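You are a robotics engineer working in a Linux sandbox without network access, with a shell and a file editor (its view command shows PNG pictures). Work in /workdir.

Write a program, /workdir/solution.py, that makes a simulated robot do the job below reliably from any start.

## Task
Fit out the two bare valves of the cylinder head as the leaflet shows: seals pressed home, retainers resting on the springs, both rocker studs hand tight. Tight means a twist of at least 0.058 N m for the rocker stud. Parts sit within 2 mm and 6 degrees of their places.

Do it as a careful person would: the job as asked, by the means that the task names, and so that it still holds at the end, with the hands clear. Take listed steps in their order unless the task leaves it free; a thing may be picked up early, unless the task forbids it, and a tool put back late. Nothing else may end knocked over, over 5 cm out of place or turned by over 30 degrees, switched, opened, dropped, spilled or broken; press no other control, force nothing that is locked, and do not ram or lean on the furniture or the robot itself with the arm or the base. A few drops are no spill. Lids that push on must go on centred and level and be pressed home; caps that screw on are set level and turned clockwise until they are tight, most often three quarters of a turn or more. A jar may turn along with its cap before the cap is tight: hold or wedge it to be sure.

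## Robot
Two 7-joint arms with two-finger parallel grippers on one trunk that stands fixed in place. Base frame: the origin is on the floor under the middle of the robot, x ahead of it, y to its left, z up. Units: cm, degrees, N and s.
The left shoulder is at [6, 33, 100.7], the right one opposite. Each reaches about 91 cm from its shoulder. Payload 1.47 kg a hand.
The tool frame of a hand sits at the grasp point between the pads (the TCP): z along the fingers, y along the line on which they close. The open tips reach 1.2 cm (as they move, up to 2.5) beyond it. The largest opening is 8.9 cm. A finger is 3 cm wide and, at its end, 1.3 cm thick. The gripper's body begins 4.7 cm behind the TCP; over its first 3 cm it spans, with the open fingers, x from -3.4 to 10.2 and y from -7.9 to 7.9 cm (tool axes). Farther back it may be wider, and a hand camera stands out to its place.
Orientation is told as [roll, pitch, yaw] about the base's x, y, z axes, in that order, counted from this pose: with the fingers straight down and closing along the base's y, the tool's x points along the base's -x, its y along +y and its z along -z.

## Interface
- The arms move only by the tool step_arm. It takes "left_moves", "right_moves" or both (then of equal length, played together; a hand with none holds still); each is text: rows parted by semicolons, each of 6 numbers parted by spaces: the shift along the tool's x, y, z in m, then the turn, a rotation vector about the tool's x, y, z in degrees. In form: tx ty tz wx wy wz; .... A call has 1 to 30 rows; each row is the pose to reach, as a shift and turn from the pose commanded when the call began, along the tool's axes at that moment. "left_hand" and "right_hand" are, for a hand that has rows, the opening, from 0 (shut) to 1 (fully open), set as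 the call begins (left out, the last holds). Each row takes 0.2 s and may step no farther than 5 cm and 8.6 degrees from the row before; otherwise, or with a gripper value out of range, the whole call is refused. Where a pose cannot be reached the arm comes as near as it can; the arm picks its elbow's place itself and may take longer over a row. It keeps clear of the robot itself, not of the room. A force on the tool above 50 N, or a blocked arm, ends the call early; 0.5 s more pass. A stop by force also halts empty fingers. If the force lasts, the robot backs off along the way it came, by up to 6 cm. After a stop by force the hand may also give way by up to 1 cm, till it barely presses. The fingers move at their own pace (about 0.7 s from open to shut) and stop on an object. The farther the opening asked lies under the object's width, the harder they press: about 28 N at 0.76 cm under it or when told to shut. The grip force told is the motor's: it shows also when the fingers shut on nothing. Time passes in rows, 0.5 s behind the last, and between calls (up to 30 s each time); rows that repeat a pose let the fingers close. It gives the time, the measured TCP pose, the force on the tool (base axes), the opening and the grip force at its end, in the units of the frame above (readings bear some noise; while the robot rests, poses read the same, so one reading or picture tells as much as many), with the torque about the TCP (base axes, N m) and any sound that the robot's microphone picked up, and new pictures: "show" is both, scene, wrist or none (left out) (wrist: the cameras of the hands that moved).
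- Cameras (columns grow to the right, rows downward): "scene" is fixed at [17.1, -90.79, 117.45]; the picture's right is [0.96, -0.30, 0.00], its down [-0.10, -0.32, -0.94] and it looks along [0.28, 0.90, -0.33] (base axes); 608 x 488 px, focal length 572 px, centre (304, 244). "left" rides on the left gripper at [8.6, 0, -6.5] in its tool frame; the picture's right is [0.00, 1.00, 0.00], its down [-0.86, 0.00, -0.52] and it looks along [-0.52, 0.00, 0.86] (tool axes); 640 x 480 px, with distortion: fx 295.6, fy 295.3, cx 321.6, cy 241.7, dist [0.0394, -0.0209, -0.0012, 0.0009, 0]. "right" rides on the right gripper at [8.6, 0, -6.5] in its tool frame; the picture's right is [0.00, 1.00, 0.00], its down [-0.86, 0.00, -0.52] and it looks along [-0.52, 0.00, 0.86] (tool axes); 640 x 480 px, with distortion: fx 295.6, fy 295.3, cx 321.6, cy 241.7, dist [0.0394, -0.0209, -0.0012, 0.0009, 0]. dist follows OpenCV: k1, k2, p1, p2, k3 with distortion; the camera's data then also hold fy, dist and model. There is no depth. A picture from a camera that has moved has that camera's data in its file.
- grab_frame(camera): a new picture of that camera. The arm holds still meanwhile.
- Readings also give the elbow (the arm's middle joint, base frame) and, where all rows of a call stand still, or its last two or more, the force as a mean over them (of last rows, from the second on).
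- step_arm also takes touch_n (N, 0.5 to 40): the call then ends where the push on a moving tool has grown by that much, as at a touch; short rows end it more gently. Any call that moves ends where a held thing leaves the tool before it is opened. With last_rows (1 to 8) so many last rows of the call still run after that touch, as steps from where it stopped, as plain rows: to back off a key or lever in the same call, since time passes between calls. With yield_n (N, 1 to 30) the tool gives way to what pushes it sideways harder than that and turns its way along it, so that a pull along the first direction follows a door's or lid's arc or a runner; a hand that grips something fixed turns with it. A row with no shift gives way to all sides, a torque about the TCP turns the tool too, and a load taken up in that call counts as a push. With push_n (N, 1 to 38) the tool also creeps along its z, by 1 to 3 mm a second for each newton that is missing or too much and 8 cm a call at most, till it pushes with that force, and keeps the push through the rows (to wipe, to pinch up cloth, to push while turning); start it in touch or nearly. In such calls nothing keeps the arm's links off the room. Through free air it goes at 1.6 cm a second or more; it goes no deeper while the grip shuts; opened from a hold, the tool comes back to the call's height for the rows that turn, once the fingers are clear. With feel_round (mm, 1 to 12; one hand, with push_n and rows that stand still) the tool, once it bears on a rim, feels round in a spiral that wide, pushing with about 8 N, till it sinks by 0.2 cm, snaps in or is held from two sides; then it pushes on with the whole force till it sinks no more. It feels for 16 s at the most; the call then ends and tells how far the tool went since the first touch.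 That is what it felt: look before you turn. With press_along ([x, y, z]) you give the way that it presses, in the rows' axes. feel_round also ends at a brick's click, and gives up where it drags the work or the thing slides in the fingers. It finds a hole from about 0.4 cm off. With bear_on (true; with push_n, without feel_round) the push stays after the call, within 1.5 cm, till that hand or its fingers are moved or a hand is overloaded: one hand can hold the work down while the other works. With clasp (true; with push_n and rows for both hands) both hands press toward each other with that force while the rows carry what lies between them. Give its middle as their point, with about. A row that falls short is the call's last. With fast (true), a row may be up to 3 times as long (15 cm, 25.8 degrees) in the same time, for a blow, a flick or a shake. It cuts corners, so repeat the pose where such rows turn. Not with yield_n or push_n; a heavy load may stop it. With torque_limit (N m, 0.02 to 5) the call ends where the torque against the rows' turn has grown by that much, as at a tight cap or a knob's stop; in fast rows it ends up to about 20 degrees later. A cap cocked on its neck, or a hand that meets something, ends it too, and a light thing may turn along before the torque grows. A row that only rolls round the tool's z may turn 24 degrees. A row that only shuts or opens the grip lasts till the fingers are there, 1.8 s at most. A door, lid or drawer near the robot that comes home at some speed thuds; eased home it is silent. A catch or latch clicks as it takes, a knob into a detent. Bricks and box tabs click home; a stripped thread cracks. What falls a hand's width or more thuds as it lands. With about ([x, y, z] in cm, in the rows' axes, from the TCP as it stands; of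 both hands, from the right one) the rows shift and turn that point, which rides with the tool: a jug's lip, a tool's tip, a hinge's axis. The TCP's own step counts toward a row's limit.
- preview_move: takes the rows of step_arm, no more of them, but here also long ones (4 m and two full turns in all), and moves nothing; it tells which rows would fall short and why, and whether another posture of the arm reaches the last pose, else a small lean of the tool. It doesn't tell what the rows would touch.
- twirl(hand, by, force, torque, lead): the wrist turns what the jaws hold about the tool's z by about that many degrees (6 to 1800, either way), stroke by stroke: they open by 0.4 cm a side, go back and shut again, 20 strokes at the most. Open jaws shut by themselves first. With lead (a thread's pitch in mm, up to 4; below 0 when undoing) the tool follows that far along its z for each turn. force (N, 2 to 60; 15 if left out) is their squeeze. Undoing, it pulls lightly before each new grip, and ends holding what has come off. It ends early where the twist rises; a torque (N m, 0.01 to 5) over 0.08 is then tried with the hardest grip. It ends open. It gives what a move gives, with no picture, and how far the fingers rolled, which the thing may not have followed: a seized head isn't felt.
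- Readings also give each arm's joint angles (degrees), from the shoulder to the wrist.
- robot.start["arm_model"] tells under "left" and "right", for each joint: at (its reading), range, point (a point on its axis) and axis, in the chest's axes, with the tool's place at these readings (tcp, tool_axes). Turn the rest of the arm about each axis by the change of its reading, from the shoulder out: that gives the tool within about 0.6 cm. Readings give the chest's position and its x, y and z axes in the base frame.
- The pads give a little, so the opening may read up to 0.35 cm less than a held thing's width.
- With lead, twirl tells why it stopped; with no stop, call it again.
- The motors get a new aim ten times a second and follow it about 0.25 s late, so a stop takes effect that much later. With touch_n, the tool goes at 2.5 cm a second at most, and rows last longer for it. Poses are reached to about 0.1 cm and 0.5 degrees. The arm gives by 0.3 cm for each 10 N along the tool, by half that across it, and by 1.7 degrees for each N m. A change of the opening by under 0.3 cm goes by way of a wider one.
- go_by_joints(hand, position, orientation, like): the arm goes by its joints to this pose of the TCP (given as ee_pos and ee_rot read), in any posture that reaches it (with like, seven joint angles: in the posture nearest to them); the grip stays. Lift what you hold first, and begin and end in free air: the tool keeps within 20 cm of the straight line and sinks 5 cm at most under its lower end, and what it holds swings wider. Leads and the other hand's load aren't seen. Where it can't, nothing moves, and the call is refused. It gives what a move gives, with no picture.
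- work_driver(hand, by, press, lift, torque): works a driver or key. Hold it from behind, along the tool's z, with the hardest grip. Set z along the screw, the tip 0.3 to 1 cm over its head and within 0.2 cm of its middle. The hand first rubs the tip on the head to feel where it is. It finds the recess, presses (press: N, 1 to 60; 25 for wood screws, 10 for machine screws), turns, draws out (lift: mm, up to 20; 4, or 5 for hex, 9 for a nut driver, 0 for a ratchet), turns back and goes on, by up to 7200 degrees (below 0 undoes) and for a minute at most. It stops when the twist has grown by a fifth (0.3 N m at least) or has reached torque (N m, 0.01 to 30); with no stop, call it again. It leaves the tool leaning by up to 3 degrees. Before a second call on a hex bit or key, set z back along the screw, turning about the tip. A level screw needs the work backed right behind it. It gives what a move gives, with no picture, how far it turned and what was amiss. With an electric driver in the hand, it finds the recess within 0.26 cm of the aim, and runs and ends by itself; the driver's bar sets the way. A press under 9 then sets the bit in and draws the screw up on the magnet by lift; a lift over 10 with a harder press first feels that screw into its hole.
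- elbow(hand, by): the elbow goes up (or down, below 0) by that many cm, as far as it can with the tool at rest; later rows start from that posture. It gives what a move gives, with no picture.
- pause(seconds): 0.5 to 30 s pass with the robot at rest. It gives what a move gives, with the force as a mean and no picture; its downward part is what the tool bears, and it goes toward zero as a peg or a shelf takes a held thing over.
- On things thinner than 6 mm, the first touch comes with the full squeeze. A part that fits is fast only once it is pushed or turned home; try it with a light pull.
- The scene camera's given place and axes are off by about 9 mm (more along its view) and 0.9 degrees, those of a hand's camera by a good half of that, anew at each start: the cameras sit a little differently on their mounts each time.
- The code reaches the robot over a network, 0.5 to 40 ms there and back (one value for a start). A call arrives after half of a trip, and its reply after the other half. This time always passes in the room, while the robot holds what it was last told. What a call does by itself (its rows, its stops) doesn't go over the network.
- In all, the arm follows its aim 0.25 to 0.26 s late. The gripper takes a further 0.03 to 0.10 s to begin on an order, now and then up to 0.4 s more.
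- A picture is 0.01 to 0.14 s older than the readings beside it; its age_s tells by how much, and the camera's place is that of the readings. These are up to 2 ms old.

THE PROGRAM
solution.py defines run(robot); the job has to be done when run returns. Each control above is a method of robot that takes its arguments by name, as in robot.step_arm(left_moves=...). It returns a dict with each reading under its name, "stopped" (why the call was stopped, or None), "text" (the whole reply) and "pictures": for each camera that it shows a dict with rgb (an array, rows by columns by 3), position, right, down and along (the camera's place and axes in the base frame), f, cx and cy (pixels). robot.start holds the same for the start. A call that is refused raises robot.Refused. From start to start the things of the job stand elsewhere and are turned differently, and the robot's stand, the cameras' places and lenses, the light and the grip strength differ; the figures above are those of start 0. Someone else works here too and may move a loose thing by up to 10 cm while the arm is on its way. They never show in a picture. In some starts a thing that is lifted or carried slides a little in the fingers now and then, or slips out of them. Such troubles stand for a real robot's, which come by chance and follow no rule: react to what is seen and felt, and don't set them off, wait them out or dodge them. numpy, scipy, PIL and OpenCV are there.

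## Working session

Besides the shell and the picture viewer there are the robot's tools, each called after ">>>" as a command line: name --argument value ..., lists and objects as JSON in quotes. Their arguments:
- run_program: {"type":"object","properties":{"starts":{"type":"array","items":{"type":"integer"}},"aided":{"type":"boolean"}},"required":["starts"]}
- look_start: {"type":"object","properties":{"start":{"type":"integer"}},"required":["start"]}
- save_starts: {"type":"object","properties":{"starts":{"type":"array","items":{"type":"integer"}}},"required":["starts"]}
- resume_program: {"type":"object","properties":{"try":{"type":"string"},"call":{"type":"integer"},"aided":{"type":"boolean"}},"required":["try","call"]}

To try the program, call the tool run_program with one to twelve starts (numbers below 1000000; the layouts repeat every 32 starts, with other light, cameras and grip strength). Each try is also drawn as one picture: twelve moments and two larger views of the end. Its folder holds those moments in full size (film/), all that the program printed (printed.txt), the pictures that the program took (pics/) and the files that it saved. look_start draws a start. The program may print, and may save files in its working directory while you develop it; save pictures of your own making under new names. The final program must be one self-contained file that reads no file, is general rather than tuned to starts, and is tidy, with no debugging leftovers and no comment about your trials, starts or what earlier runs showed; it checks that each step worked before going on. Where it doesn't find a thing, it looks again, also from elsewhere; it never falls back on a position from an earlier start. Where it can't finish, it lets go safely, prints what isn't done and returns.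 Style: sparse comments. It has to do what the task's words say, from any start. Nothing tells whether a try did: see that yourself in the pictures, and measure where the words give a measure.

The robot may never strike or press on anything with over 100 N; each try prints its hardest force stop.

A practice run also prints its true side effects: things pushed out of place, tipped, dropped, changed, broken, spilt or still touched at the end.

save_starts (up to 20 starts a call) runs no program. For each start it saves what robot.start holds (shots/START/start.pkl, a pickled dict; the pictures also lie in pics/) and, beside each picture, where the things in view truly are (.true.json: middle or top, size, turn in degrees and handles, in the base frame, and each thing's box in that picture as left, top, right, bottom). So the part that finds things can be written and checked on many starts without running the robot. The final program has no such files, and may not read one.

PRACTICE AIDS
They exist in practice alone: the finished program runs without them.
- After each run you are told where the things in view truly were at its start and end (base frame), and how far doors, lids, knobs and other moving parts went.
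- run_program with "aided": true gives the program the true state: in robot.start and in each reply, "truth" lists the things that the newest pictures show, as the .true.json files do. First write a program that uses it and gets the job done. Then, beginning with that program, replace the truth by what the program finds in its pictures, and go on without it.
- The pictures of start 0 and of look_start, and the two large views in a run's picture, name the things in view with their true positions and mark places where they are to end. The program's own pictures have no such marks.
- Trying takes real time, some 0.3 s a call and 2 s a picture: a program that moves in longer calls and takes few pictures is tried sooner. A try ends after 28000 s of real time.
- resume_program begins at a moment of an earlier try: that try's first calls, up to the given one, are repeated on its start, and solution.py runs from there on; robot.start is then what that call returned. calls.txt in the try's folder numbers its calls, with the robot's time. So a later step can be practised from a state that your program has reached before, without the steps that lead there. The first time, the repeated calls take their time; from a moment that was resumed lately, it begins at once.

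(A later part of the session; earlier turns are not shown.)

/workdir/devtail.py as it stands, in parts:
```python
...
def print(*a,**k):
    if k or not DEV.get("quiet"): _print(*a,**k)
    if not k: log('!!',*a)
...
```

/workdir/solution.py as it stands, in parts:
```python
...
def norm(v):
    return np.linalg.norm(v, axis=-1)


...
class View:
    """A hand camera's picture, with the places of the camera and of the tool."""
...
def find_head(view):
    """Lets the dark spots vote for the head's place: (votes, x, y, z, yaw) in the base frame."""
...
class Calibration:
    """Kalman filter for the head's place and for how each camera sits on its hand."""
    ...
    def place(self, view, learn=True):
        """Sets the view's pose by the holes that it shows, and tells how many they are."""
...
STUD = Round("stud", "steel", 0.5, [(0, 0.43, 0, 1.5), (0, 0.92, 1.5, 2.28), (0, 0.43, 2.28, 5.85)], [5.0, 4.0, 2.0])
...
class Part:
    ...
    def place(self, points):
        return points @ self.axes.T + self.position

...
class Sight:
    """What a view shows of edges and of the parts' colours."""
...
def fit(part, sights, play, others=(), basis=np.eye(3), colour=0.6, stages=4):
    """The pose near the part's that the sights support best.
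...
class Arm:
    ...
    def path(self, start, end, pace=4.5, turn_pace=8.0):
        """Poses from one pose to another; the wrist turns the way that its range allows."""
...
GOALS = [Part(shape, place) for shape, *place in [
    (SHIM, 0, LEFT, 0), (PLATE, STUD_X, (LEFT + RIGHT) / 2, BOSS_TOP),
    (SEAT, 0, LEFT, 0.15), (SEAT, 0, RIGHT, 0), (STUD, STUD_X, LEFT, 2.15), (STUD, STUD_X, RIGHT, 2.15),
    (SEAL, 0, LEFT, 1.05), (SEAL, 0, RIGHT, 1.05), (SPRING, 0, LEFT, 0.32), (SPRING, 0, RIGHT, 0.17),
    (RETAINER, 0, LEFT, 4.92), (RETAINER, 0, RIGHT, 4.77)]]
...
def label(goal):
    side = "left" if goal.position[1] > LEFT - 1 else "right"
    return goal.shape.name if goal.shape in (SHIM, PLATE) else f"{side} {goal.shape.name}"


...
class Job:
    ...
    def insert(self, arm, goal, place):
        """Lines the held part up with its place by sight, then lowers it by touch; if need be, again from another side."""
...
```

View /workdir/v/ends044.png

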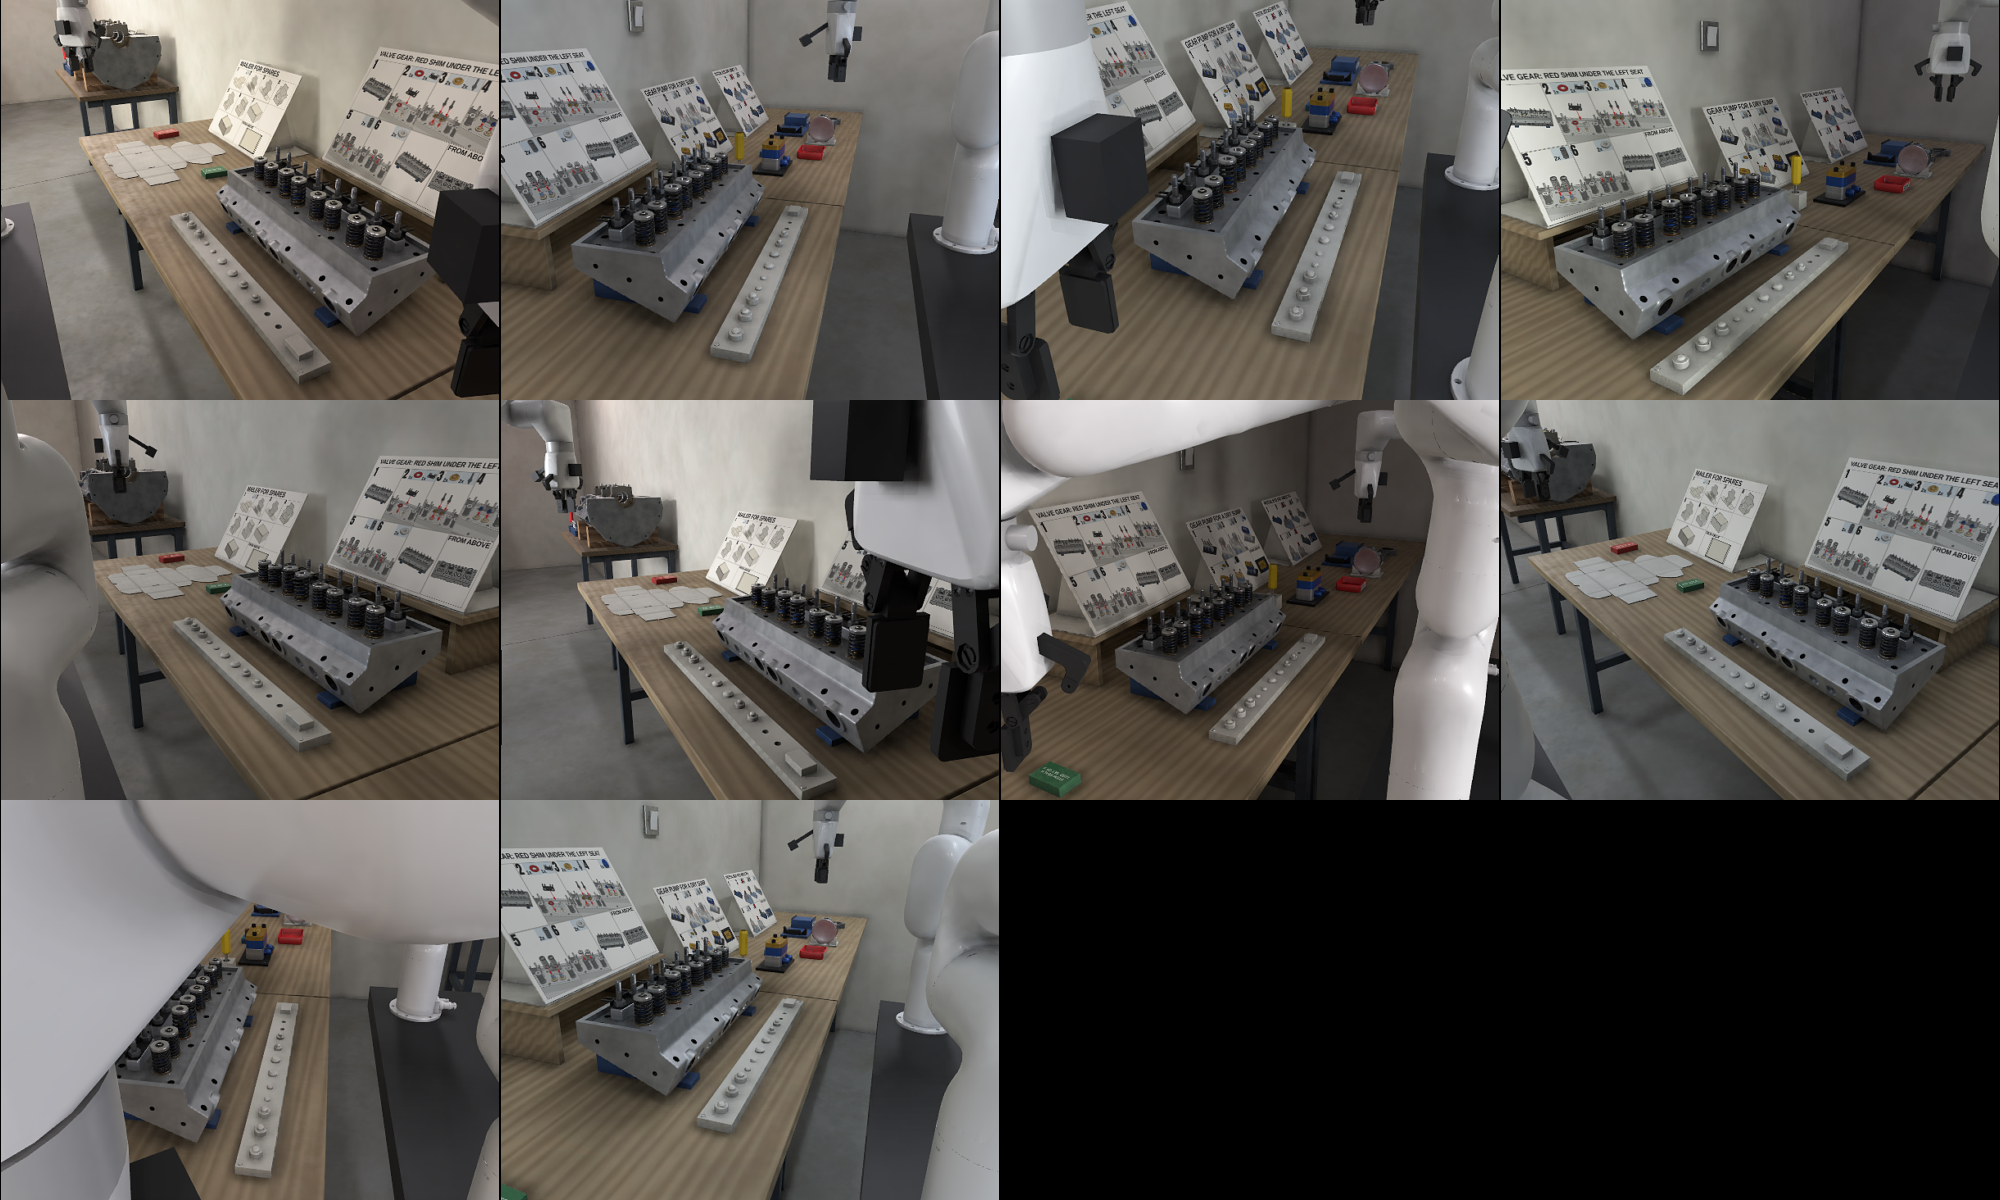

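```bash
cd /workdir && grep -n -E '^\s*#|"""' solution.py | cut -c1-175 | sed 's/  */ /g' | head -190
```

```text
1:"""Fits the valve gear to the two bare valves of the cylinder head, as the leaflet shows.
5:"""
25:# Drilled holes that serve as landmarks: x, y, z, radius.
36: """A step did not work out."""
40: """A part is not where it was thought to be."""
44: """An arm fell short of a pose."""
72: """The least turn that takes the z axis to this one."""
78: """Fingers down, camera toward the robot at yaw 0; a positive tilt raises the camera."""
83: """How far the fingertips lie beyond the TCP at this opening."""
87:# ---------------------------------------------------------------- cameras
90: """Centres and radii, in pixels, of the dark ellipses on an even ground."""
122: """A hand camera's picture, with the places of the camera and of the tool."""
159: """Lets the dark spots vote for the head's place: (votes, x, y, z, yaw) in the base frame."""
181: """Kalman filter for the head's place and for how each camera sits on its hand."""
211: """Sets the view's pose by the holes that it shows, and tells how many they are."""
235: """The largest set of hole and spot pairs that agree, grown from each likely first pair."""
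263:# ---------------------------------------------------------------- shapes
266: """Signed distance to a solid, from how far a point exceeds it along each of its axes."""
275: """For each value, the index of the nearest of the rising choices."""
281:# Rows of upright cylinders: x, their y, radius, top.
290: """Distance to the table, the rack, the head and what stands round them."""
324: """Points round the z axis, and the steps between them."""
342: """A part made of tubes (bore radius, outer radius, bottom, top) that stand on its origin."""
380: """The guide plate; its origin lies under the middle of its two holes, its prongs point along x.
383: """
423:# sure: the score at which a part counts as seen; holds: the heights at which it may be gripped, the best
424:# first; drop: how far above its place it may be let go; plain: the height below which it lacks its colour.
458: """Takes it from the frame of this pose into the head's."""
462: """Takes it from the head's frame into that of this pose."""
469: """How deep it reaches into the room or the other parts."""
483:# ---------------------------------------------------------------- finding parts
498: """What a view shows of edges and of the parts' colours."""
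538: """Which points lie in the picture, hidden neither by a finger nor by the room or the parts."""
551: """The part's visible edges and colour probes, with their pixels and how these follow its pose."""
580: """Sums of the edges' and of the colour's support for each change of the pose."""
589: """The pose near the part's that the sights support best.
592: """
628: """The height of the table, the rack, the deck or the flat mailer at the left."""
634: """A part on the ground there, leaning so much toward the heading."""
642: """Sets a disc that seems to lie flat on the ground exactly so."""
650: """Ways in which a part may rest there, each with its play: the plain ones, and those that need a prop."""
671: """Ways in which a part that looks much like this one may lean on something, either side up."""
682: """The part of this shape that the sights show best near the place."""
688: # An upright seat also shows nearly all the edges of an overturned one.
690: # The head's feet have the seals' colour.
692: # Steel hardly differs from the rack in colour, and even less from the deck.
713: """Looks for parts in several sights at once: round the rack, on the head's deck, or farther out on the bench."""
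726: """Maps of the colours and of the edges at a height over the ground, as a mean of the sights."""
741: """High where more of the part's colour lies than round the place, or a disc's rim."""
755: """High where the edges of a lying part show; a slow search for one that has the deck's colour."""
769: """The likeliest places for a part of the shape."""
782: """Parts of the shape, apart from those taken, the likeliest first; it stops at so many clear ones."""
794:# ---------------------------------------------------------------- arms
797: """One arm. Every move starts from the latest reading, so errors do not add up."""
810: """Takes in a reply. The joint angles give the TCP with less noise than its own reading."""
829: """The yaw at which the camera faces away from the shoulder, mid-range for the wrist."""
843: """How near the line from the shoulder to the wrist comes to the trunk's axis."""
849: """Nil in the middle of the arm's range, endless beyond it; the elbow is taken to be up."""
867: """Poses from one pose to another; the wrist turns the way that its range allows."""
911: """The held part where it is now."""
915: """Moves through the poses, or until a touch that comes twice; with look, returns the picture taken at the last one."""
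944: """Returns along the stops of a way on which the arm has fallen short."""
953: """Goes to the pose until a touch, and again while it is off; tells how far off it remains."""
961: """Asks the robot whether the arm can go through these poses."""
970: """The positions, drawn toward the shoulder where the arm would have to stretch beyond the limit."""
977: """The stops on a low way from pose to pose that keeps the hand, and what it holds, clear of everything."""
994: """The pose that brings the camera there, or as near as the arm reaches."""
1004: """Whether the shoulder or the wrist has swung over into a posture that has little range left."""
1009: """Raises an elbow that has drifted aside."""
1015: """Goes by the joints to the parking place, in a posture with range to spare."""
1024:# ---------------------------------------------------------------- planning
1027: """Points on the edges and the near face of a box on the hand; the last span counts back from the TCP."""
1033:# A finger's edges, from its tip up to its heel: half its width, how far out from the pad, how far from the tip.
1037:# The gripper's body, its plug, the camera with its stalk, and the wrist.
1047: """Points on both fingers, in the tool's frame."""
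1058: """How much room each point of the hand, or of its fingertips, has beyond what it needs. Poses may be stacked."""
1073: """Offsets along a way, and on upward from its end."""
1079: """The hand's pose in the frame of the part that it holds."""
1091: """A grip on one of the shape's holds, with the fingertips so deep past it and shifted so far along their edge."""
1125: """Grips on whatever of the part comes between the pads, with the fingertips as deep as they go."""
1145:# A way is a list of offsets from the hand's pose at the part: one for the open hand, one for it with the part.
1148:# The kind of a target: the part's place, a rest whose pose is known, or one where it falls into a pose of its own.
1154: """Finds the grip and the arm with which a part can be taken and put somewhere else."""
1160: """The best way for the arm to pick the part up or, given the drop that is allowed, to put it down."""
1189: """The opening and the ways in and out that leave the hand and the part room, with their cost."""
1210: """The best carry to any of the targets; a weak grip counts for more on the way to a final place."""
1227: """The spot that lies farthest from the parts; of those with room enough, the first."""
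1232: """Two free places on the table before the rack."""
1238: """A free place at each end of the rack, well clear of the table's edge."""
1242: """Poses in which a part may be put down for a new grip."""
1254: """Poses just over the table from which a flat part falls onto its right side."""
1260: """The first carry on the way to one of the targets: straight there, or by way of the table.
1263: """
1287: """A carry to the open table, as it lies, for a part that no proper grip reaches."""
1292:# ---------------------------------------------------------------- the job
1297:# The parts in their places, in the leaflet's order; the studs as they stand before they are screwed in.
1304:# For each shape: the height at which it first meets something on its way down, how far above its place
1305:# it may stop and still be past every rim for sure, and the score at which it counts as seen there.
1322: """The hand's pose, near these axes, that brings the held part to the goal."""
1332: """How far the part is off sideways; for the plate, at the worse of its holes."""
1352: """Gets the other arm out of this one's way, and this one into a good posture."""
1385: # ------------------------------------------------------------ looking
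1388: """Finds the head in the first pictures, or else from high above the bench."""
1406: """The views from those of the poses that the arm gets to."""
1416: """Sights of the bench beyond the ends of the head and the rack, where a fallen part may have rolled."""
1425: """Looks over the bench with both hands and finds the loose parts; each survey looks from new places."""
1441: """Finds the parts that are not fitted: on the table and the rack, else at their places or on the deck."""
1453: # What the first pictures showed on the deck as well is no fallen part.
1462: """The part's score, less for each time that it was not found there at close range."""
1469: """Touches the table at a free spot, as the pictures leave its height a millimetre unsure."""
1481: """The loose part as a close view shows it; the parts round it must be where they were, too."""
1494: # It was missed here before, yet the survey has shown it clearly again.
1502: """Moves to the pose and sees how the part sits in the fingers: as it was taken, or after a slide."""
1511: # One picture tells little about distance, so a shift along the line of sight alone is not believed.
1519: """The part at this place as the sights show it, if there is one, and whether it sits right."""
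1536: """Notes the part at this place as fitted or as loose; tells whether there is one.
1539: """
1549: """Reopens the steps whose parts lie open to knocks and have left their places."""
1566: # ------------------------------------------------------------ handling
1569: """The first of the parts that can be carried toward a target, or else aside, and its carry."""
1581: """Asks the robot about the carry, and bars the pose that it cannot reach."""
1635: """Lowers the held part onto the table; one that is to tip over is let go just above it."""
1651: """Lines the held part up with its place by sight, then lowers it by touch; if need be, again from another side."""
1671: """Brings the held part down past every rim, feeling round where it rests on one."""
1701: """Drags a part out from under the head's overhang, with the fingers laid between the table and the head's face."""
1725: """Does one carry toward the goal, or out of the wanted part's way; tells whether the part is in its place now."""
1753: # After a push the robot counts its rows from a pose below the one that it reads.
1760: """After a mishap: lifts the hand, and sets what it still holds down on the table."""
1777: # ------------------------------------------------------------ screwing
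1780: """The arm and the grip that can turn the stud farthest at a time, with the first yaw and the span."""
1797: """Turns the hand clockwise about the stud, following the thread's lead."""
1813: """Runs the stud down by its shank, on which the fingers slip once it is seated."""
1832: """The torque with which the stud resists the hand, in N m."""
1837: """Turns the stud by its hexagon until it holds the twist. Only the fingers' corners fit in beside the plate's riser."""
1864: # ------------------------------------------------------------ the order of things
1867: """Takes the first step that is open, again and again; after a mishap it looks over the bench anew."""
```

```bash
cd /workdir && sed -n 281,288p solution.py && cat > t65.py <<'EOF'
import os
os.environ['OMP_NUM_THREADS']=os.environ['OPENBLAS_NUM_THREADS']='1'
import sys,glob,json
sys.path.insert(0,'bak')
from solution_044 import *
def load(f):
    d=json.load(open(f));side='left' if 'left' in f else 'right'
    d['rgb']=cv2.cvtColor(cv2.imread(f[:-4]+'png'),cv2.COLOR_BGR2RGB)
    r,dn,al=[np.array(d[k]) for k in('right','down','along')]
    c,s=np.array([.857,.515])/np.hypot(.857,.515)
    ax=np.array([-c*dn-s*al,r,-s*dn+c*al]).T
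    return View({'pictures':{side:d},side+'_finger_gap':5.},side,(np.array(d['position'])-ax@[8.6,0,-6.5],ax))
for s in sys.argv[1:]:
    F=[f for f in sorted(glob.glob(f'runs/044_start{s}/pics/*.json')) if 'scene' not in f]
    V=[load(f) for f in F[:14]+F[-24:]]
    h=max((find_head(v) for v in V[:2]),key=lambda h:h[0]);cal=Calibration(h[1:],V[:2])
    for v in V: cal.place(v)
    n=[cal.place(v,learn=False) for v in V]
    good=[v for v,k in zip(V,n) if k>5]
    last=[Sight(good[-1])]
    fitted=[Part(g.shape,g.position-(g.shape is STUD)*1.1*Z) for g in GOALS]
    out=[]
    for k in (8,9,10,11):
        g=fitted[k];p=fit(g,last,(0.1,0.1,0.01,.7,.7,0),[o for o in fitted if o is not g])
        out.append('%s %s=%.1fmm l%.1f s%.2f'%(label(g),np.round((p.middle-g.middle)[:2]*10,1),norm((p.middle-g.middle)[:2])*10,p.lean,p.score))
    print(s,n[-1],' | '.join(out),flush=True)
EOF
timeout 500 python3 t65.py 404 405 406 407 408 409 410 411 412 413
```

```text
# Rows of upright cylinders: x, their y, radius, top.
POSTS = [(RACK_X, PEGS, [0.85, 0.85, 1, 1, 0.6, 0.6, 1.05, 1.05, 1.05], [-8.9] * 4 + [-9.2] * 2 + [-8.6] * 3),
         (RACK_X, PEGS[:2] + PEGS[6:], [0.45] * 2 + [0.6] * 3, [-8.4] * 2 + [-8.15] * 3),
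         (0, FITTED, 1.6, 4.85), (STUD_X, FITTED, 0.5, 6.9),
         (0, sorted([*FITTED, *VALVES.values()]), 0.435, STEM_TOP), (0, sorted(VALVES.values()), 0.675, GUIDE_TOP)]
CORNER, CELL = np.array([-30, -47, -12.2]), 0.25


404 5 left spring [-0.3 -0.1]=0.3mm l1.1 s0.90 | right spring [-1.2  0.7]=1.4mm l1.0 s0.94 | left retainer [ 0.7 -0.1]=0.7mm l0.1 s0.59 | right retainer [-0.6  1.4]=1.6mm l0.4 s0.24
405 9 left spring [0.1 0.4]=0.4mm l1.2 s0.73 | right spring [-0.6  0.6]=0.8mm l1.0 s0.84 | left retainer [-0.4  0.9]=1.0mm l0.2 s0.62 | right retainer [-0.8  1. ]=1.2mm l0.5 s0.69
406 6 left spring [ 0.6 -0.9]=1.1mm l0.7 s0.62 | right spring [ 0.3 -1.5]=1.6mm l0.5 s0.77 | left retainer [ 0.9 -1.7]=1.9mm l0.3 s0.73 | right retainer [ 0.1 -1.4]=1.4mm l0.0 s0.68
407 4 left spring [-0.4 -1.1]=1.1mm l1.4 s0.88 | right spring [0.7 0.1]=0.7mm l0.9 s0.05 | left retainer [ 0.3 -1.7]=1.8mm l0.3 s0.31 | right retainer [-1.8  1.3]=2.2mm l0.4 s0.18
408 5 left spring [0. 0.]=0.0mm l0.0 s0.00 | right spring [0. 0.]=0.0mm l0.0 s0.00 | left retainer [0. 0.]=0.0mm l0.0 s0.00 | right retainer [0. 0.]=0.0mm l0.0 s0.00
409 6 left spring [ 0.6 -0.7]=0.9mm l1.1 s0.75 | right spring [0.5 0.7]=0.8mm l1.2 s0.79 | left retainer [1.5 0. ]=1.5mm l0.3 s0.61 | right retainer [0.7 1.7]=1.8mm l0.3 s0.63
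410 11 left spring [ 0.6 -1.1]=1.3mm l0.8 s0.73 | right spring [ 0.5 -0.6]=0.8mm l1.3 s0.47 | left retainer [ 0.4 -0.2]=0.5mm l0.4 s0.60 | right retainer [-0.3  0.4]=0.5mm l0.6 s0.58
411 10 left spring [0.6 1.5]=1.6mm l1.6 s0.99 | right spring [-1.  -0.1]=1.0mm l1.3 s0.87 | left retainer [ 0.6 -0.2]=0.6mm l0.4 s0.48 | right retainer [-0.4 -0.4]=0.6mm l0.1 s0.62
412 11 left spring [0.7 0.9]=1.1mm l0.7 s0.74 | right spring [ 0.7 -0.2]=0.7mm l0.9 s0.88 | left retainer [0.3 0.9]=1.0mm l0.5 s0.61 | right retainer [0.3 0.7]=0.8mm l0.4 s0.72
413 8 left spring [ 0.7 -1.1]=1.4mm l1.7 s0.51 | right spring [0.3 1. ]=1.0mm l1.3 s0.98 | left retainer [ 1.1 -0.1]=1.1mm l0.1 s0.65 | right retainer [0.9 1.5]=1.8mm l0.5 s0.70
```

>>> run_program --starts '[414,415,416,417,418,419,420,421,422,423,424,425]'

```text
start 414: the program ran to its end; ended at 986 s after 468 calls; force stops 0; side effects: none; picture: runs/045_start414/film.png
truly, at the start (base frame, cm): brass spring seat middle [53.5, 17.2, 76.0], turned 90.0 degrees; black valve spring middle [45.2, 1.7, 75.5], turned -111.0 degrees; silver spring retainer middle [53.5, -8.9, 75.8], turned 90.0 degrees; brass spring seat middle [53.6, 6.3, 75.3], turned 102.0 degrees; black valve spring middle [45.7, 11.5, 75.5], turned 49.0 degrees; silver spring retainer middle [53.5, -13.5, 75.8], turned 90.0 degrees; red spring shim middle [53.5, 22.0, 75.7], turned 90.0 degrees; black guide plate middle [54.3, -27.2, 76.4], turned -90.0 degrees; blue stem seal middle [53.6, -18.2, 75.3], turned -47.0 degrees; rocker stud middle [47.7, -4.9, 75.9], turned -133.0 degrees; blue stem seal middle [61.4, 3.6, 73.7], turned -140.0 degrees; rocker stud middle [58.3, -12.6, 75.9], turned -9.0 degrees
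truly, at the end (base frame, cm): brass spring seat middle [70.5, -0.7, 84.6], turned -8.0 degrees; black valve spring middle [70.5, 3.9, 87.1], turned -179.0 degrees; silver spring retainer middle [70.4, -0.7, 89.4], turned 71.0 degrees; brass spring seat middle [70.5, 3.9, 84.7], turned 99.0 degrees; black valve spring middle [70.4, -0.8, 86.9], turned 109.0 degrees; silver spring retainer middle [70.5, 3.9, 89.5], turned 120.0 degrees; black guide plate middle [76.2, 1.6, 87.0], turned -90.0 degrees; blue stem seal middle [70.5, 4.0, 86.0], turned -32.0 degrees; rocker stud middle [75.1, 4.0, 88.2], turned -90.0 degrees; blue stem seal middle [70.5, -0.8, 86.0], turned -170.0 degrees; rocker stud middle [75.1, -0.8, 88.2], turned 9.0 degrees; white mailer front wall middle [49.2, 70.0, 73.1], turned to 0.0 degrees (shut 90.0, open 0.0); white mailer right front ear middle [49.3, 59.7, 73.1], turned to -0.0 degrees (shut 90.0, open 0.0); white mailer left front ear middle [49.3, 80.3, 73.1], turned to -0.0 degrees (shut 90.0, open 0.0); white mailer middle [57.5, 70.0, 73.1], turned -90.0 degrees; white mailer right outer wall middle [57.5, 58.5, 73.1], turned to -0.0 degrees (shut 90.0, open 0.0)
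truly, parts that move: white mailer front wall turns from 90 (shut) to 0 (open) degrees: 0 at the start, 0 to 0 on the way, 0 at the end; white mailer right front ear turns from 90 (shut) to 0 (open) degrees: -0 at the start, -0 to -0 on the way, -0 at the end; white mailer left front ear turns from 90 (shut) to 0 (open) degrees: -0 at the start, -0 to -0 on the way, -0 at the end; white mailer right inner wall turns from 90 (shut) to 0 (open) degrees: -0 at the start, -0 to -0 on the way, -0 at the end; white mailer right wall top turns from 90 (shut) to 0 (open) degrees: -0 at the start, -0 to -0 on the way, -0 at the end; white mailer right outer wall turns from 90 (shut) to 0 (open) degrees: -0 at the start, -0 to -0 on the way, -0 at the end
done: fit the shim
done: fit the guide plate
done: fit the left seat
done: fit the right seat
done: fit the left stud
done: fit the right stud
done: screw in the left stud
done: screw in the right stud
the left stud holds a twist of 0.16 N m
done: tighten the left stud
the right stud holds a twist of 0.22 N m
done: tighten the right stud
done: fit the left seal
done: fit the right seal
done: fit the left spring
done: fit the right spring
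done: fit the left retainer
done: fit the right retainer

start 415: the program ran to its end; ended at 1008 s after 441 calls; force stops 0; side effects: none; picture: runs/045_start415/film.png
truly, at the start (base frame, cm): brass spring seat middle [33.5, 12.2, 76.0], turned 90.0 degrees; black valve spring middle [39.7, -0.8, 74.5], turned -88.0 degrees; silver spring retainer middle [33.5, -11.3, 75.2], turned 84.0 degrees; brass spring seat middle [34.2, 5.4, 75.6], turned 97.0 degrees; black valve spring middle [26.6, -20.7, 75.5], turned -34.0 degrees; silver spring retainer middle [33.5, -18.5, 75.8], turned 90.0 degrees; red spring shim middle [33.5, 17.0, 75.7], turned 90.0 degrees; black guide plate middle [34.5, -31.0, 76.4], turned -70.0 degrees; blue stem seal middle [38.0, -22.3, 73.7], turned -6.0 degrees; rocker stud middle [27.2, -11.6, 75.9], turned -55.0 degrees; blue stem seal middle [37.9, -26.2, 73.9], turned 60.0 degrees; rocker stud middle [28.1, -41.5, 75.9], turned -63.0 degrees; green stem seal box middle [52.5, 42.5, 73.9], turned -95.0 degrees; white mailer right inner wall middle [37.5, 46.6, 73.1], turned to -0.0 degrees (shut 90.0, open 0.0); white mailer right wall top middle [37.5, 50.0, 73.1], turned to -0.0 degrees (shut 90.0, open 0.0)
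truly, at the end (base frame, cm): brass spring seat middle [50.5, -5.8, 84.6], turned 105.0 degrees; black valve spring middle [50.5, -5.8, 86.9], turned 163.0 degrees; silver spring retainer middle [50.5, -5.9, 89.4], turned 92.0 degrees; black valve spring middle [50.6, -1.0, 87.1], turned -87.0 degrees; silver spring retainer middle [50.6, -1.1, 89.5], turned 120.0 degrees; black guide plate middle [56.3, -3.4, 87.0], turned -90.0 degrees; blue stem seal middle [50.5, -1.0, 86.0], turned 132.0 degrees; rocker stud middle [55.1, -1.0, 88.2], turned -83.0 degrees; blue stem seal middle [50.5, -5.8, 86.0], turned 54.0 degrees; rocker stud middle [55.1, -5.8, 88.2], turned -16.0 degrees; black cover nut middle [47.5, -68.4, 82.7], turned -90.0 degrees; black cover nut middle [45.8, -77.3, 82.7], turned -90.0 degrees; gold pump cover middle [47.5, -72.9, 81.4], turned -90.0 degrees; black cover nut middle [49.3, -77.3, 82.7], turned -90.0 degrees; blue gear housing middle [47.5, -72.9, 79.2], turned -90.0 degrees; yellow nut driver middle [54.5, -57.0, 80.4], turned -90.0 degrees
truly, parts that move: white mailer right inner wall turns from 90 (shut) to 0 (open) degrees: -0 at the start, -0 to -0 on the way, -0 at the end; white mailer right wall top turns from 90 (shut) to 0 (open) degrees: -0 at the start, -0 to -0 on the way, -0 at the end; white mailer back wall turns from 90 (shut) to 0 (open) degrees: -0 at the start, -0 to -0 on the way, -0 at the end; white mailer front wall turns from 90 (shut) to 0 (open) degrees: 0 at the start, 0 to 0 on the way, 0 at the end; white mailer left outer wall turns from 90 (shut) to 0 (open) degrees: -0 at the start, -0 to -0 on the way, -0 at the end; white mailer right front ear turns from 90 (shut) to 0 (open) degrees: -0 at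 the start, -0 to -0 on the way, -0 at the end; white mailer right outer wall turns from 90 (shut) to 0 (open) degrees: -0 at the start, -0 to -0 on the way, -0 at the end
done: fit the shim
done: fit the guide plate
done: fit the left seat
done: fit the right seat
done: fit the left stud
done: fit the right stud
done: screw in the left stud
done: screw in the right stud
the left stud holds a twist of 0.19 N m
done: tighten the left stud
the right stud holds a twist of 0.13 N m
done: tighten the right stud
done: fit the left seal
the seal slipped from the fingers
done: fit the right seal
done: fit the left spring
done: fit the right spring
done: fit the left retainer
done: fit the right retainer

start 416: the program ran to its end; ended at 813 s after 395 calls; force stops 0; side effects: none; picture: runs/045_start416/film.png
truly, at the start (base frame, cm): brass spring seat middle [33.5, 7.2, 76.0], turned 90.0 degrees; black valve spring middle [28.2, 10.6, 75.5], turned -177.0 degrees; silver spring retainer middle [33.5, -18.9, 75.8], turned 90.0 degrees; brass spring seat middle [33.5, 2.6, 76.0], turned 90.0 degrees; black valve spring middle [25.8, -37.6, 75.5], turned -132.0 degrees; silver spring retainer middle [33.0, -25.2, 75.4], turned 93.0 degrees; red spring shim middle [33.5, 12.0, 75.7], turned 90.0 degrees; black guide plate middle [34.3, -36.4, 76.4], turned -95.0 degrees; blue stem seal middle [37.7, 2.0, 73.7], turned -147.0 degrees; rocker stud middle [24.4, 0.4, 75.9], turned 8.0 degrees; blue stem seal middle [29.1, -5.1, 73.7], turned 124.0 degrees; rocker stud middle [25.8, -10.2, 73.8], turned 89.0 degrees
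truly, at the end (base frame, cm): brass spring seat middle [50.5, -10.8, 84.6], turned 119.0 degrees; black valve spring middle [50.6, -6.1, 87.1], turned -98.0 degrees; silver spring retainer middle [50.5, -6.0, 89.5], turned 91.0 degrees; brass spring seat middle [50.6, -6.0, 84.7], turned 120.0 degrees; black valve spring middle [50.6, -10.7, 86.9], turned -32.0 degrees; silver spring retainer middle [50.6, -10.6, 89.4], turned 130.0 degrees; black guide plate middle [56.2, -8.4, 87.0], turned -90.0 degrees; blue stem seal middle [50.5, -10.8, 86.0], turned 63.0 degrees; rocker stud middle [55.1, -6.0, 88.2], turned -20.0 degrees; blue stem seal middle [50.5, -6.0, 86.0], turned 84.0 degrees; rocker stud middle [55.1, -10.8, 88.2], turned -80.0 degrees; black cover nut middle [47.5, -73.4, 82.7], turned -90.0 degrees; gold pump cover middle [47.5, -78.0, 81.4], turned -90.0 degrees; black cover nut middle [45.7, -82.3, 82.7], turned -90.0 degrees; black cover nut middle [49.2, -82.3, 82.7], turned -90.0 degrees; blue gear housing middle [47.5, -78.0, 79.2], turned -90.0 degrees
truly, parts that move: white mailer left outer wall turns from 90 (shut) to 0 (open) degrees: -0 at the start, -0 to -0 on the way, -0 at the end; white mailer left back ear turns from 90 (shut) to 0 (open) degrees: 0 at the start, 0 to 0 on the way, 0 at the end; white mailer left front ear turns from 90 (shut) to 0 (open) degrees: -0 at the start, -0 to -0 on the way, -0 at the end; white mailer right inner wall turns from 90 (shut) to 0 (open) degrees: -0 at the start, -0 to -0 on the way, -0 at the end; white mailer right outer wall turns from 90 (shut) to 0 (open) degrees: -0 at the start, -0 to -0 on the way, -0 at the end; white mailer right front ear turns from 90 (shut) to 0 (open)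 degrees: -0 at the start, -0 to -0 on the way, -0 at the end; white mailer right wall top turns from 90 (shut) to 0 (open) degrees: -0 at the start, -0 to -0 on the way, -0 at the end; white mailer left wall top turns from 90 (shut) to 0 (open) degrees: -0 at the start, -0 to -0 on the way, -0 at the end
done: fit the shim
done: fit the guide plate
done: fit the left seat
done: fit the right seat
done: fit the left stud
done: fit the right stud
done: screw in the left stud
done: screw in the right stud
the left stud holds a twist of 0.12 N m
done: tighten the left stud
the right stud holds a twist of 0.22 N m
done: tighten the right stud
done: fit the left seal
done: fit the right seal
done: fit the left spring
done: fit the right spring
done: fit the left retainer
done: fit the right retainer

start 417: the program ran to its end; ended at 774 s after 393 calls; force stops 0; side effects: none; picture: runs/045_start417/film.png
truly, at the start (base frame, cm): brass spring seat middle [33.5, 27.2, 76.0], turned 90.0 degrees; black valve spring middle [24.8, -6.5, 75.5], turned -36.0 degrees; silver spring retainer middle [33.5, 1.1, 75.8], turned 90.0 degrees; brass spring seat middle [33.5, 22.6, 76.0], turned 90.0 degrees; black valve spring middle [40.6, 33.7, 75.5], turned 78.0 degrees; silver spring retainer middle [33.6, -9.9, 75.1], turned 99.0 degrees; red spring shim middle [33.5, 32.0, 75.7], turned 90.0 degrees; black guide plate middle [34.3, -17.2, 76.4], turned -90.0 degrees; blue stem seal middle [39.0, -1.9, 73.7], turned 42.0 degrees; rocker stud middle [37.4, 17.7, 75.9], turned -65.0 degrees; blue stem seal middle [26.8, -13.8, 73.7], turned -54.0 degrees; rocker stud middle [39.2, -17.2, 75.9], turned 2.0 degrees; white mailer right inner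 wall middle [37.5, 61.6, 73.1], turned to -0.0 degrees (shut 90.0, open 0.0); white mailer right wall top middle [37.5, 65.0, 73.1], turned to -0.0 degrees (shut 90.0, open 0.0); green stem seal box middle [52.5, 57.5, 73.9], turned -95.0 degrees; white mailer right outer wall middle [37.5, 68.5, 73.1], turned to -0.0 degrees (shut 90.0, open 0.0)
truly, at the end (base frame, cm): brass spring seat middle [50.5, 9.3, 84.6], turned 10.0 degrees; black valve spring middle [50.5, 9.3, 86.9], turned -47.0 degrees; silver spring retainer middle [50.6, 13.9, 89.5], turned 80.0 degrees; brass spring seat middle [50.5, 14.0, 84.7], turned -80.0 degrees; black valve spring middle [50.5, 13.9, 87.1], turned -72.0 degrees; silver spring retainer middle [50.5, 9.3, 89.4], turned 137.0 degrees; black guide plate middle [56.2, 11.6, 87.0], turned -90.0 degrees; blue stem seal middle [50.5, 14.0, 86.0], turned 112.0 degrees; rocker stud middle [55.1, 14.0, 88.2], turned 25.0 degrees; blue stem seal middle [50.5, 9.2, 86.0], turned 6.0 degrees; rocker stud middle [55.1, 9.2, 88.2], turned 4.0 degrees; black cover nut middle [45.8, -62.3, 82.7], turned -90.0 degrees; black cover nut middle [49.3, -62.3, 82.7], turned -90.0 degrees; gold pump cover middle [47.5, -57.9, 81.4], turned -90.0 degrees; black cover nut middle [47.5, -53.4, 82.7], turned -90.0 degrees; blue gear housing middle [47.5, -57.9, 79.2], turned -90.0 degrees
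truly, parts that move: white mailer right inner wall turns from 90 (shut) to 0 (open) degrees: -0 at the start, -0 to -0 on the way, -0 at the end; white mailer right wall top turns from 90 (shut) to 0 (open) degrees: -0 at the start, -0 to -0 on the way, -0 at the end; white mailer right outer wall turns from 90 (shut) to 0 (open) degrees: -0 at the start, -0 to -0 on the way, -0 at the end; white mailer right back ear turns from 90 (shut) to 0 (open) degrees: 0 at the start, 0 to 0 on the way, 0 at the end
done: fit the shim
done: fit the guide plate
done: fit the left seat
done: fit the right seat
done: fit the left stud
done: fit the right stud
done: screw in the left stud
done: screw in the right stud
the left stud holds a twist of 0.21 N m
done: tighten the left stud
the right stud holds a twist of 0.16 N m
done: tighten the right stud
done: fit the left seal
done: fit the right seal
done: fit the left spring
done: fit the right spring
done: fit the left retainer
done: fit the right retainer

start 418: the program ran to its end; ended at 749 s after 370 calls; force stops 0; side effects: none; picture: runs/045_start418/film.png
truly, at the start (base frame, cm): brass spring seat middle [43.5, 17.2, 76.0], turned 90.0 degrees; black valve spring middle [49.0, -1.8, 75.5], turned 161.0 degrees; silver spring retainer middle [43.5, -8.9, 75.8], turned 90.0 degrees; brass spring seat middle [43.4, 9.4, 75.3], turned 95.0 degrees; black valve spring middle [34.1, -17.7, 75.5], turned -18.0 degrees; silver spring retainer middle [43.5, -13.5, 75.8], turned 90.0 degrees; red spring shim middle [43.5, 22.0, 75.7], turned 90.0 degrees; black guide plate middle [44.7, -25.9, 76.4], turned -87.0 degrees; blue stem seal middle [38.1, 1.8, 73.7], turned -135.0 degrees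; rocker stud middle [48.0, 6.2, 75.9], turned 91.0 degrees; blue stem seal middle [50.4, 11.4, 73.7], turned -55.0 degrees; rocker stud middle [50.7, -9.9, 75.9], turned 136.0 degrees
truly, at the end (base frame, cm): brass spring seat middle [60.5, 3.9, 84.7], turned 60.0 degrees; black valve spring middle [60.5, 4.0, 87.1], turned 135.0 degrees; silver spring retainer middle [60.4, -0.6, 89.4], turned -150.0 degrees; brass spring seat middle [60.5, -0.7, 84.6], turned 74.0 degrees; black valve spring middle [60.5, -0.7, 86.9], turned 64.0 degrees; silver spring retainer middle [60.5, 4.0, 89.5], turned 80.0 degrees; red spring shim middle [60.5, 4.0, 84.3], turned 127.0 degrees; black guide plate middle [66.2, 1.6, 87.0], turned -90.0 degrees; blue stem seal middle [60.5, 4.0, 86.0], turned -175.0 degrees; rocker stud middle [65.1, 4.0, 88.2], turned 162.0 degrees; rocker stud middle [65.1, -0.8, 88.2], turned -152.0 degrees; white mailer front wall middle [39.2, 70.0, 73.1], turned to 0.0 degrees (shut 90.0, open 0.0); white mailer right front ear middle [39.3, 59.8, 73.1], turned to -0.0 degrees (shut 90.0, open 0.0); white mailer middle [47.5, 70.0, 73.1], turned -90.0 degrees; white mailer right outer wall middle [47.5, 58.5, 73.1], turned to -0.0 degrees (shut 90.0, open 0.0); white mailer left front ear middle [39.3, 80.3, 73.1], turned to -0.0 degrees (shut 90.0, open 0.0)
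truly, parts that move: white mailer front wall turns from 90 (shut) to 0 (open) degrees: 0 at the start, 0 to 0 on the way, 0 at the end; white mailer right front ear turns from 90 (shut) to 0 (open) degrees: -0 at the start, -0 to -0 on the way, -0 at the end; white mailer right outer wall turns from 90 (shut) to 0 (open) degrees: -0 at the start, -0 to -0 on the way, -0 at the end; white mailer right inner wall turns from 90 (shut) to 0 (open) degrees: -0 at the start, -0 to -0 on the way, -0 at the end; white mailer right wall top turns from 90 (shut) to 0 (open) degrees: -0 at the start, -0 to -0 on the way, -0 at the end; white mailer left front ear turns from 90 (shut) to 0 (open) degrees: -0 at the start, -0 to -0 on the way, -0 at the end
done: fit the shim
done: fit the guide plate
done: fit the left seat
done: fit the right seat
done: fit the left stud
done: fit the right stud
done: screw in the left stud
done: screw in the right stud
the left stud holds a twist of 0.20 N m
done: tighten the left stud
the right stud holds a twist of 0.17 N m
done: tighten the right stud
done: fit the left seal
done: fit the right seal
done: fit the left spring
done: fit the right spring
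done: fit the left retainer
done: fit the right retainer

start 419: the program ran to its end; ended at 760 s after 397 calls; force stops 0; side effects: none; picture: runs/045_start419/film.png
truly, at the start (base frame, cm): brass spring seat middle [43.5, 22.2, 76.0], turned 90.0 degrees; black valve spring middle [39.6, 32.8, 75.5], turned 160.0 degrees; silver spring retainer middle [43.5, -3.9, 75.8], turned 90.0 degrees; brass spring seat middle [43.5, 17.6, 76.0], turned 90.0 degrees; black valve spring middle [36.7, 19.1, 75.5], turned -174.0 degrees; silver spring retainer middle [43.5, -8.5, 75.8], turned 90.0 degrees; red spring shim middle [43.5, 27.0, 75.7], turned 90.0 degrees; black guide plate middle [44.3, -22.2, 76.4], turned -90.0 degrees; blue stem seal middle [35.5, 4.5, 73.7], turned 23.0 degrees; rocker stud middle [35.9, 10.7, 73.8], turned 101.0 degrees; blue stem seal middle [34.6, 28.6, 73.7], turned 107.0 degrees; rocker stud middle [50.1, -26.0, 75.9], turned -16.0 degrees
truly, at the end (base frame, cm): brass spring seat middle [60.5, 4.2, 84.6], turned 60.0 degrees; black valve spring middle [60.4, 4.1, 86.9], turned -118.0 degrees; silver spring retainer middle [60.6, 8.8, 89.5], turned 119.0 degrees; black valve spring middle [60.6, 8.9, 87.1], turned -150.0 degrees; silver spring retainer middle [60.5, 4.1, 89.4], turned 68.0 degrees; black guide plate middle [66.3, 6.6, 87.0], turned -89.0 degrees; blue stem seal middle [60.5, 9.0, 86.0], turned 102.0 degrees; rocker stud middle [65.1, 4.2, 88.2], turned 157.0 degrees; rocker stud middle [65.1, 9.0, 88.2], turned 25.0 degrees; black cover nut middle [55.7, -67.3, 82.7], turned -90.0 degrees; black cover nut middle [57.5, -58.4, 82.7], turned -90.0 degrees; gold pump cover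 middle [57.5, -63.0, 81.4], turned -90.0 degrees; white mailer right front ear middle [39.3, 64.7, 73.1], turned to -0.0 degrees (shut 90.0, open 0.0); white mailer front wall middle [39.2, 75.0, 73.1], turned to 0.0 degrees (shut 90.0, open 0.0); blue gear housing middle [57.5, -63.0, 79.2], turned -90.0 degrees; white mailer right outer wall middle [47.5, 63.5, 73.1], turned to -0.0 degrees (shut 90.0, open 0.0)
truly, parts that move: white mailer right front ear turns from 90 (shut) to 0 (open) degrees: -0 at the start, -0 to -0 on the way, -0 at the end; white mailer front wall turns from 90 (shut) to 0 (open) degrees: 0 at the start, 0 to 0 on the way, 0 at the end; white mailer right outer wall turns from 90 (shut) to 0 (open) degrees: -0 at the start, -0 to -0 on the way, -0 at the end; white mailer right wall top turns from 90 (shut) to 0 (open) degrees: -0 at the start, -0 to -0 on the way, -0 at the end; white mailer right inner wall turns from 90 (shut) to 0 (open) degrees: -0 at the start, -0 to -0 on the way, -0 at the end
done: fit the shim
done: fit the guide plate
done: fit the left seat
done: fit the right seat
done: fit the left stud
done: fit the right stud
done: screw in the left stud
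done: screw in the right stud
the left stud holds a twist of 0.20 N m
done: tighten the left stud
the right stud holds a twist of 0.19 N m
done: tighten the right stud
done: fit the left seal
done: fit the right seal
done: fit the left spring
done: fit the right spring
done: fit the left retainer
done: fit the right retainer

start 420: the program ran to its end; ended at 812 s after 420 calls; force stops 0; side effects: none; picture: runs/045_start420/film.png
truly, at the start (base frame, cm): brass spring seat middle [48.5, 17.2, 76.0], turned 90.0 degrees; black valve spring middle [39.2, 4.7, 75.5], turned 106.0 degrees; silver spring retainer middle [48.2, -6.9, 75.1], turned 86.0 degrees; brass spring seat middle [47.5, 6.2, 75.3], turned 99.0 degrees; black valve spring middle [54.1, -12.7, 75.5], turned -99.0 degrees; silver spring retainer middle [48.5, -13.5, 75.8], turned 90.0 degrees; red spring shim middle [48.5, 22.0, 75.7], turned 90.0 degrees; black guide plate middle [49.3, -28.0, 76.4], turned -87.0 degrees; blue stem seal middle [43.8, -14.8, 73.7], turned 165.0 degrees; rocker stud middle [44.0, -21.3, 75.9], turned -56.0 degrees; blue stem seal middle [42.5, 12.9, 73.7], turned -162.0 degrees; rocker stud middle [56.4, -33.1, 75.9], turned -166.0 degrees
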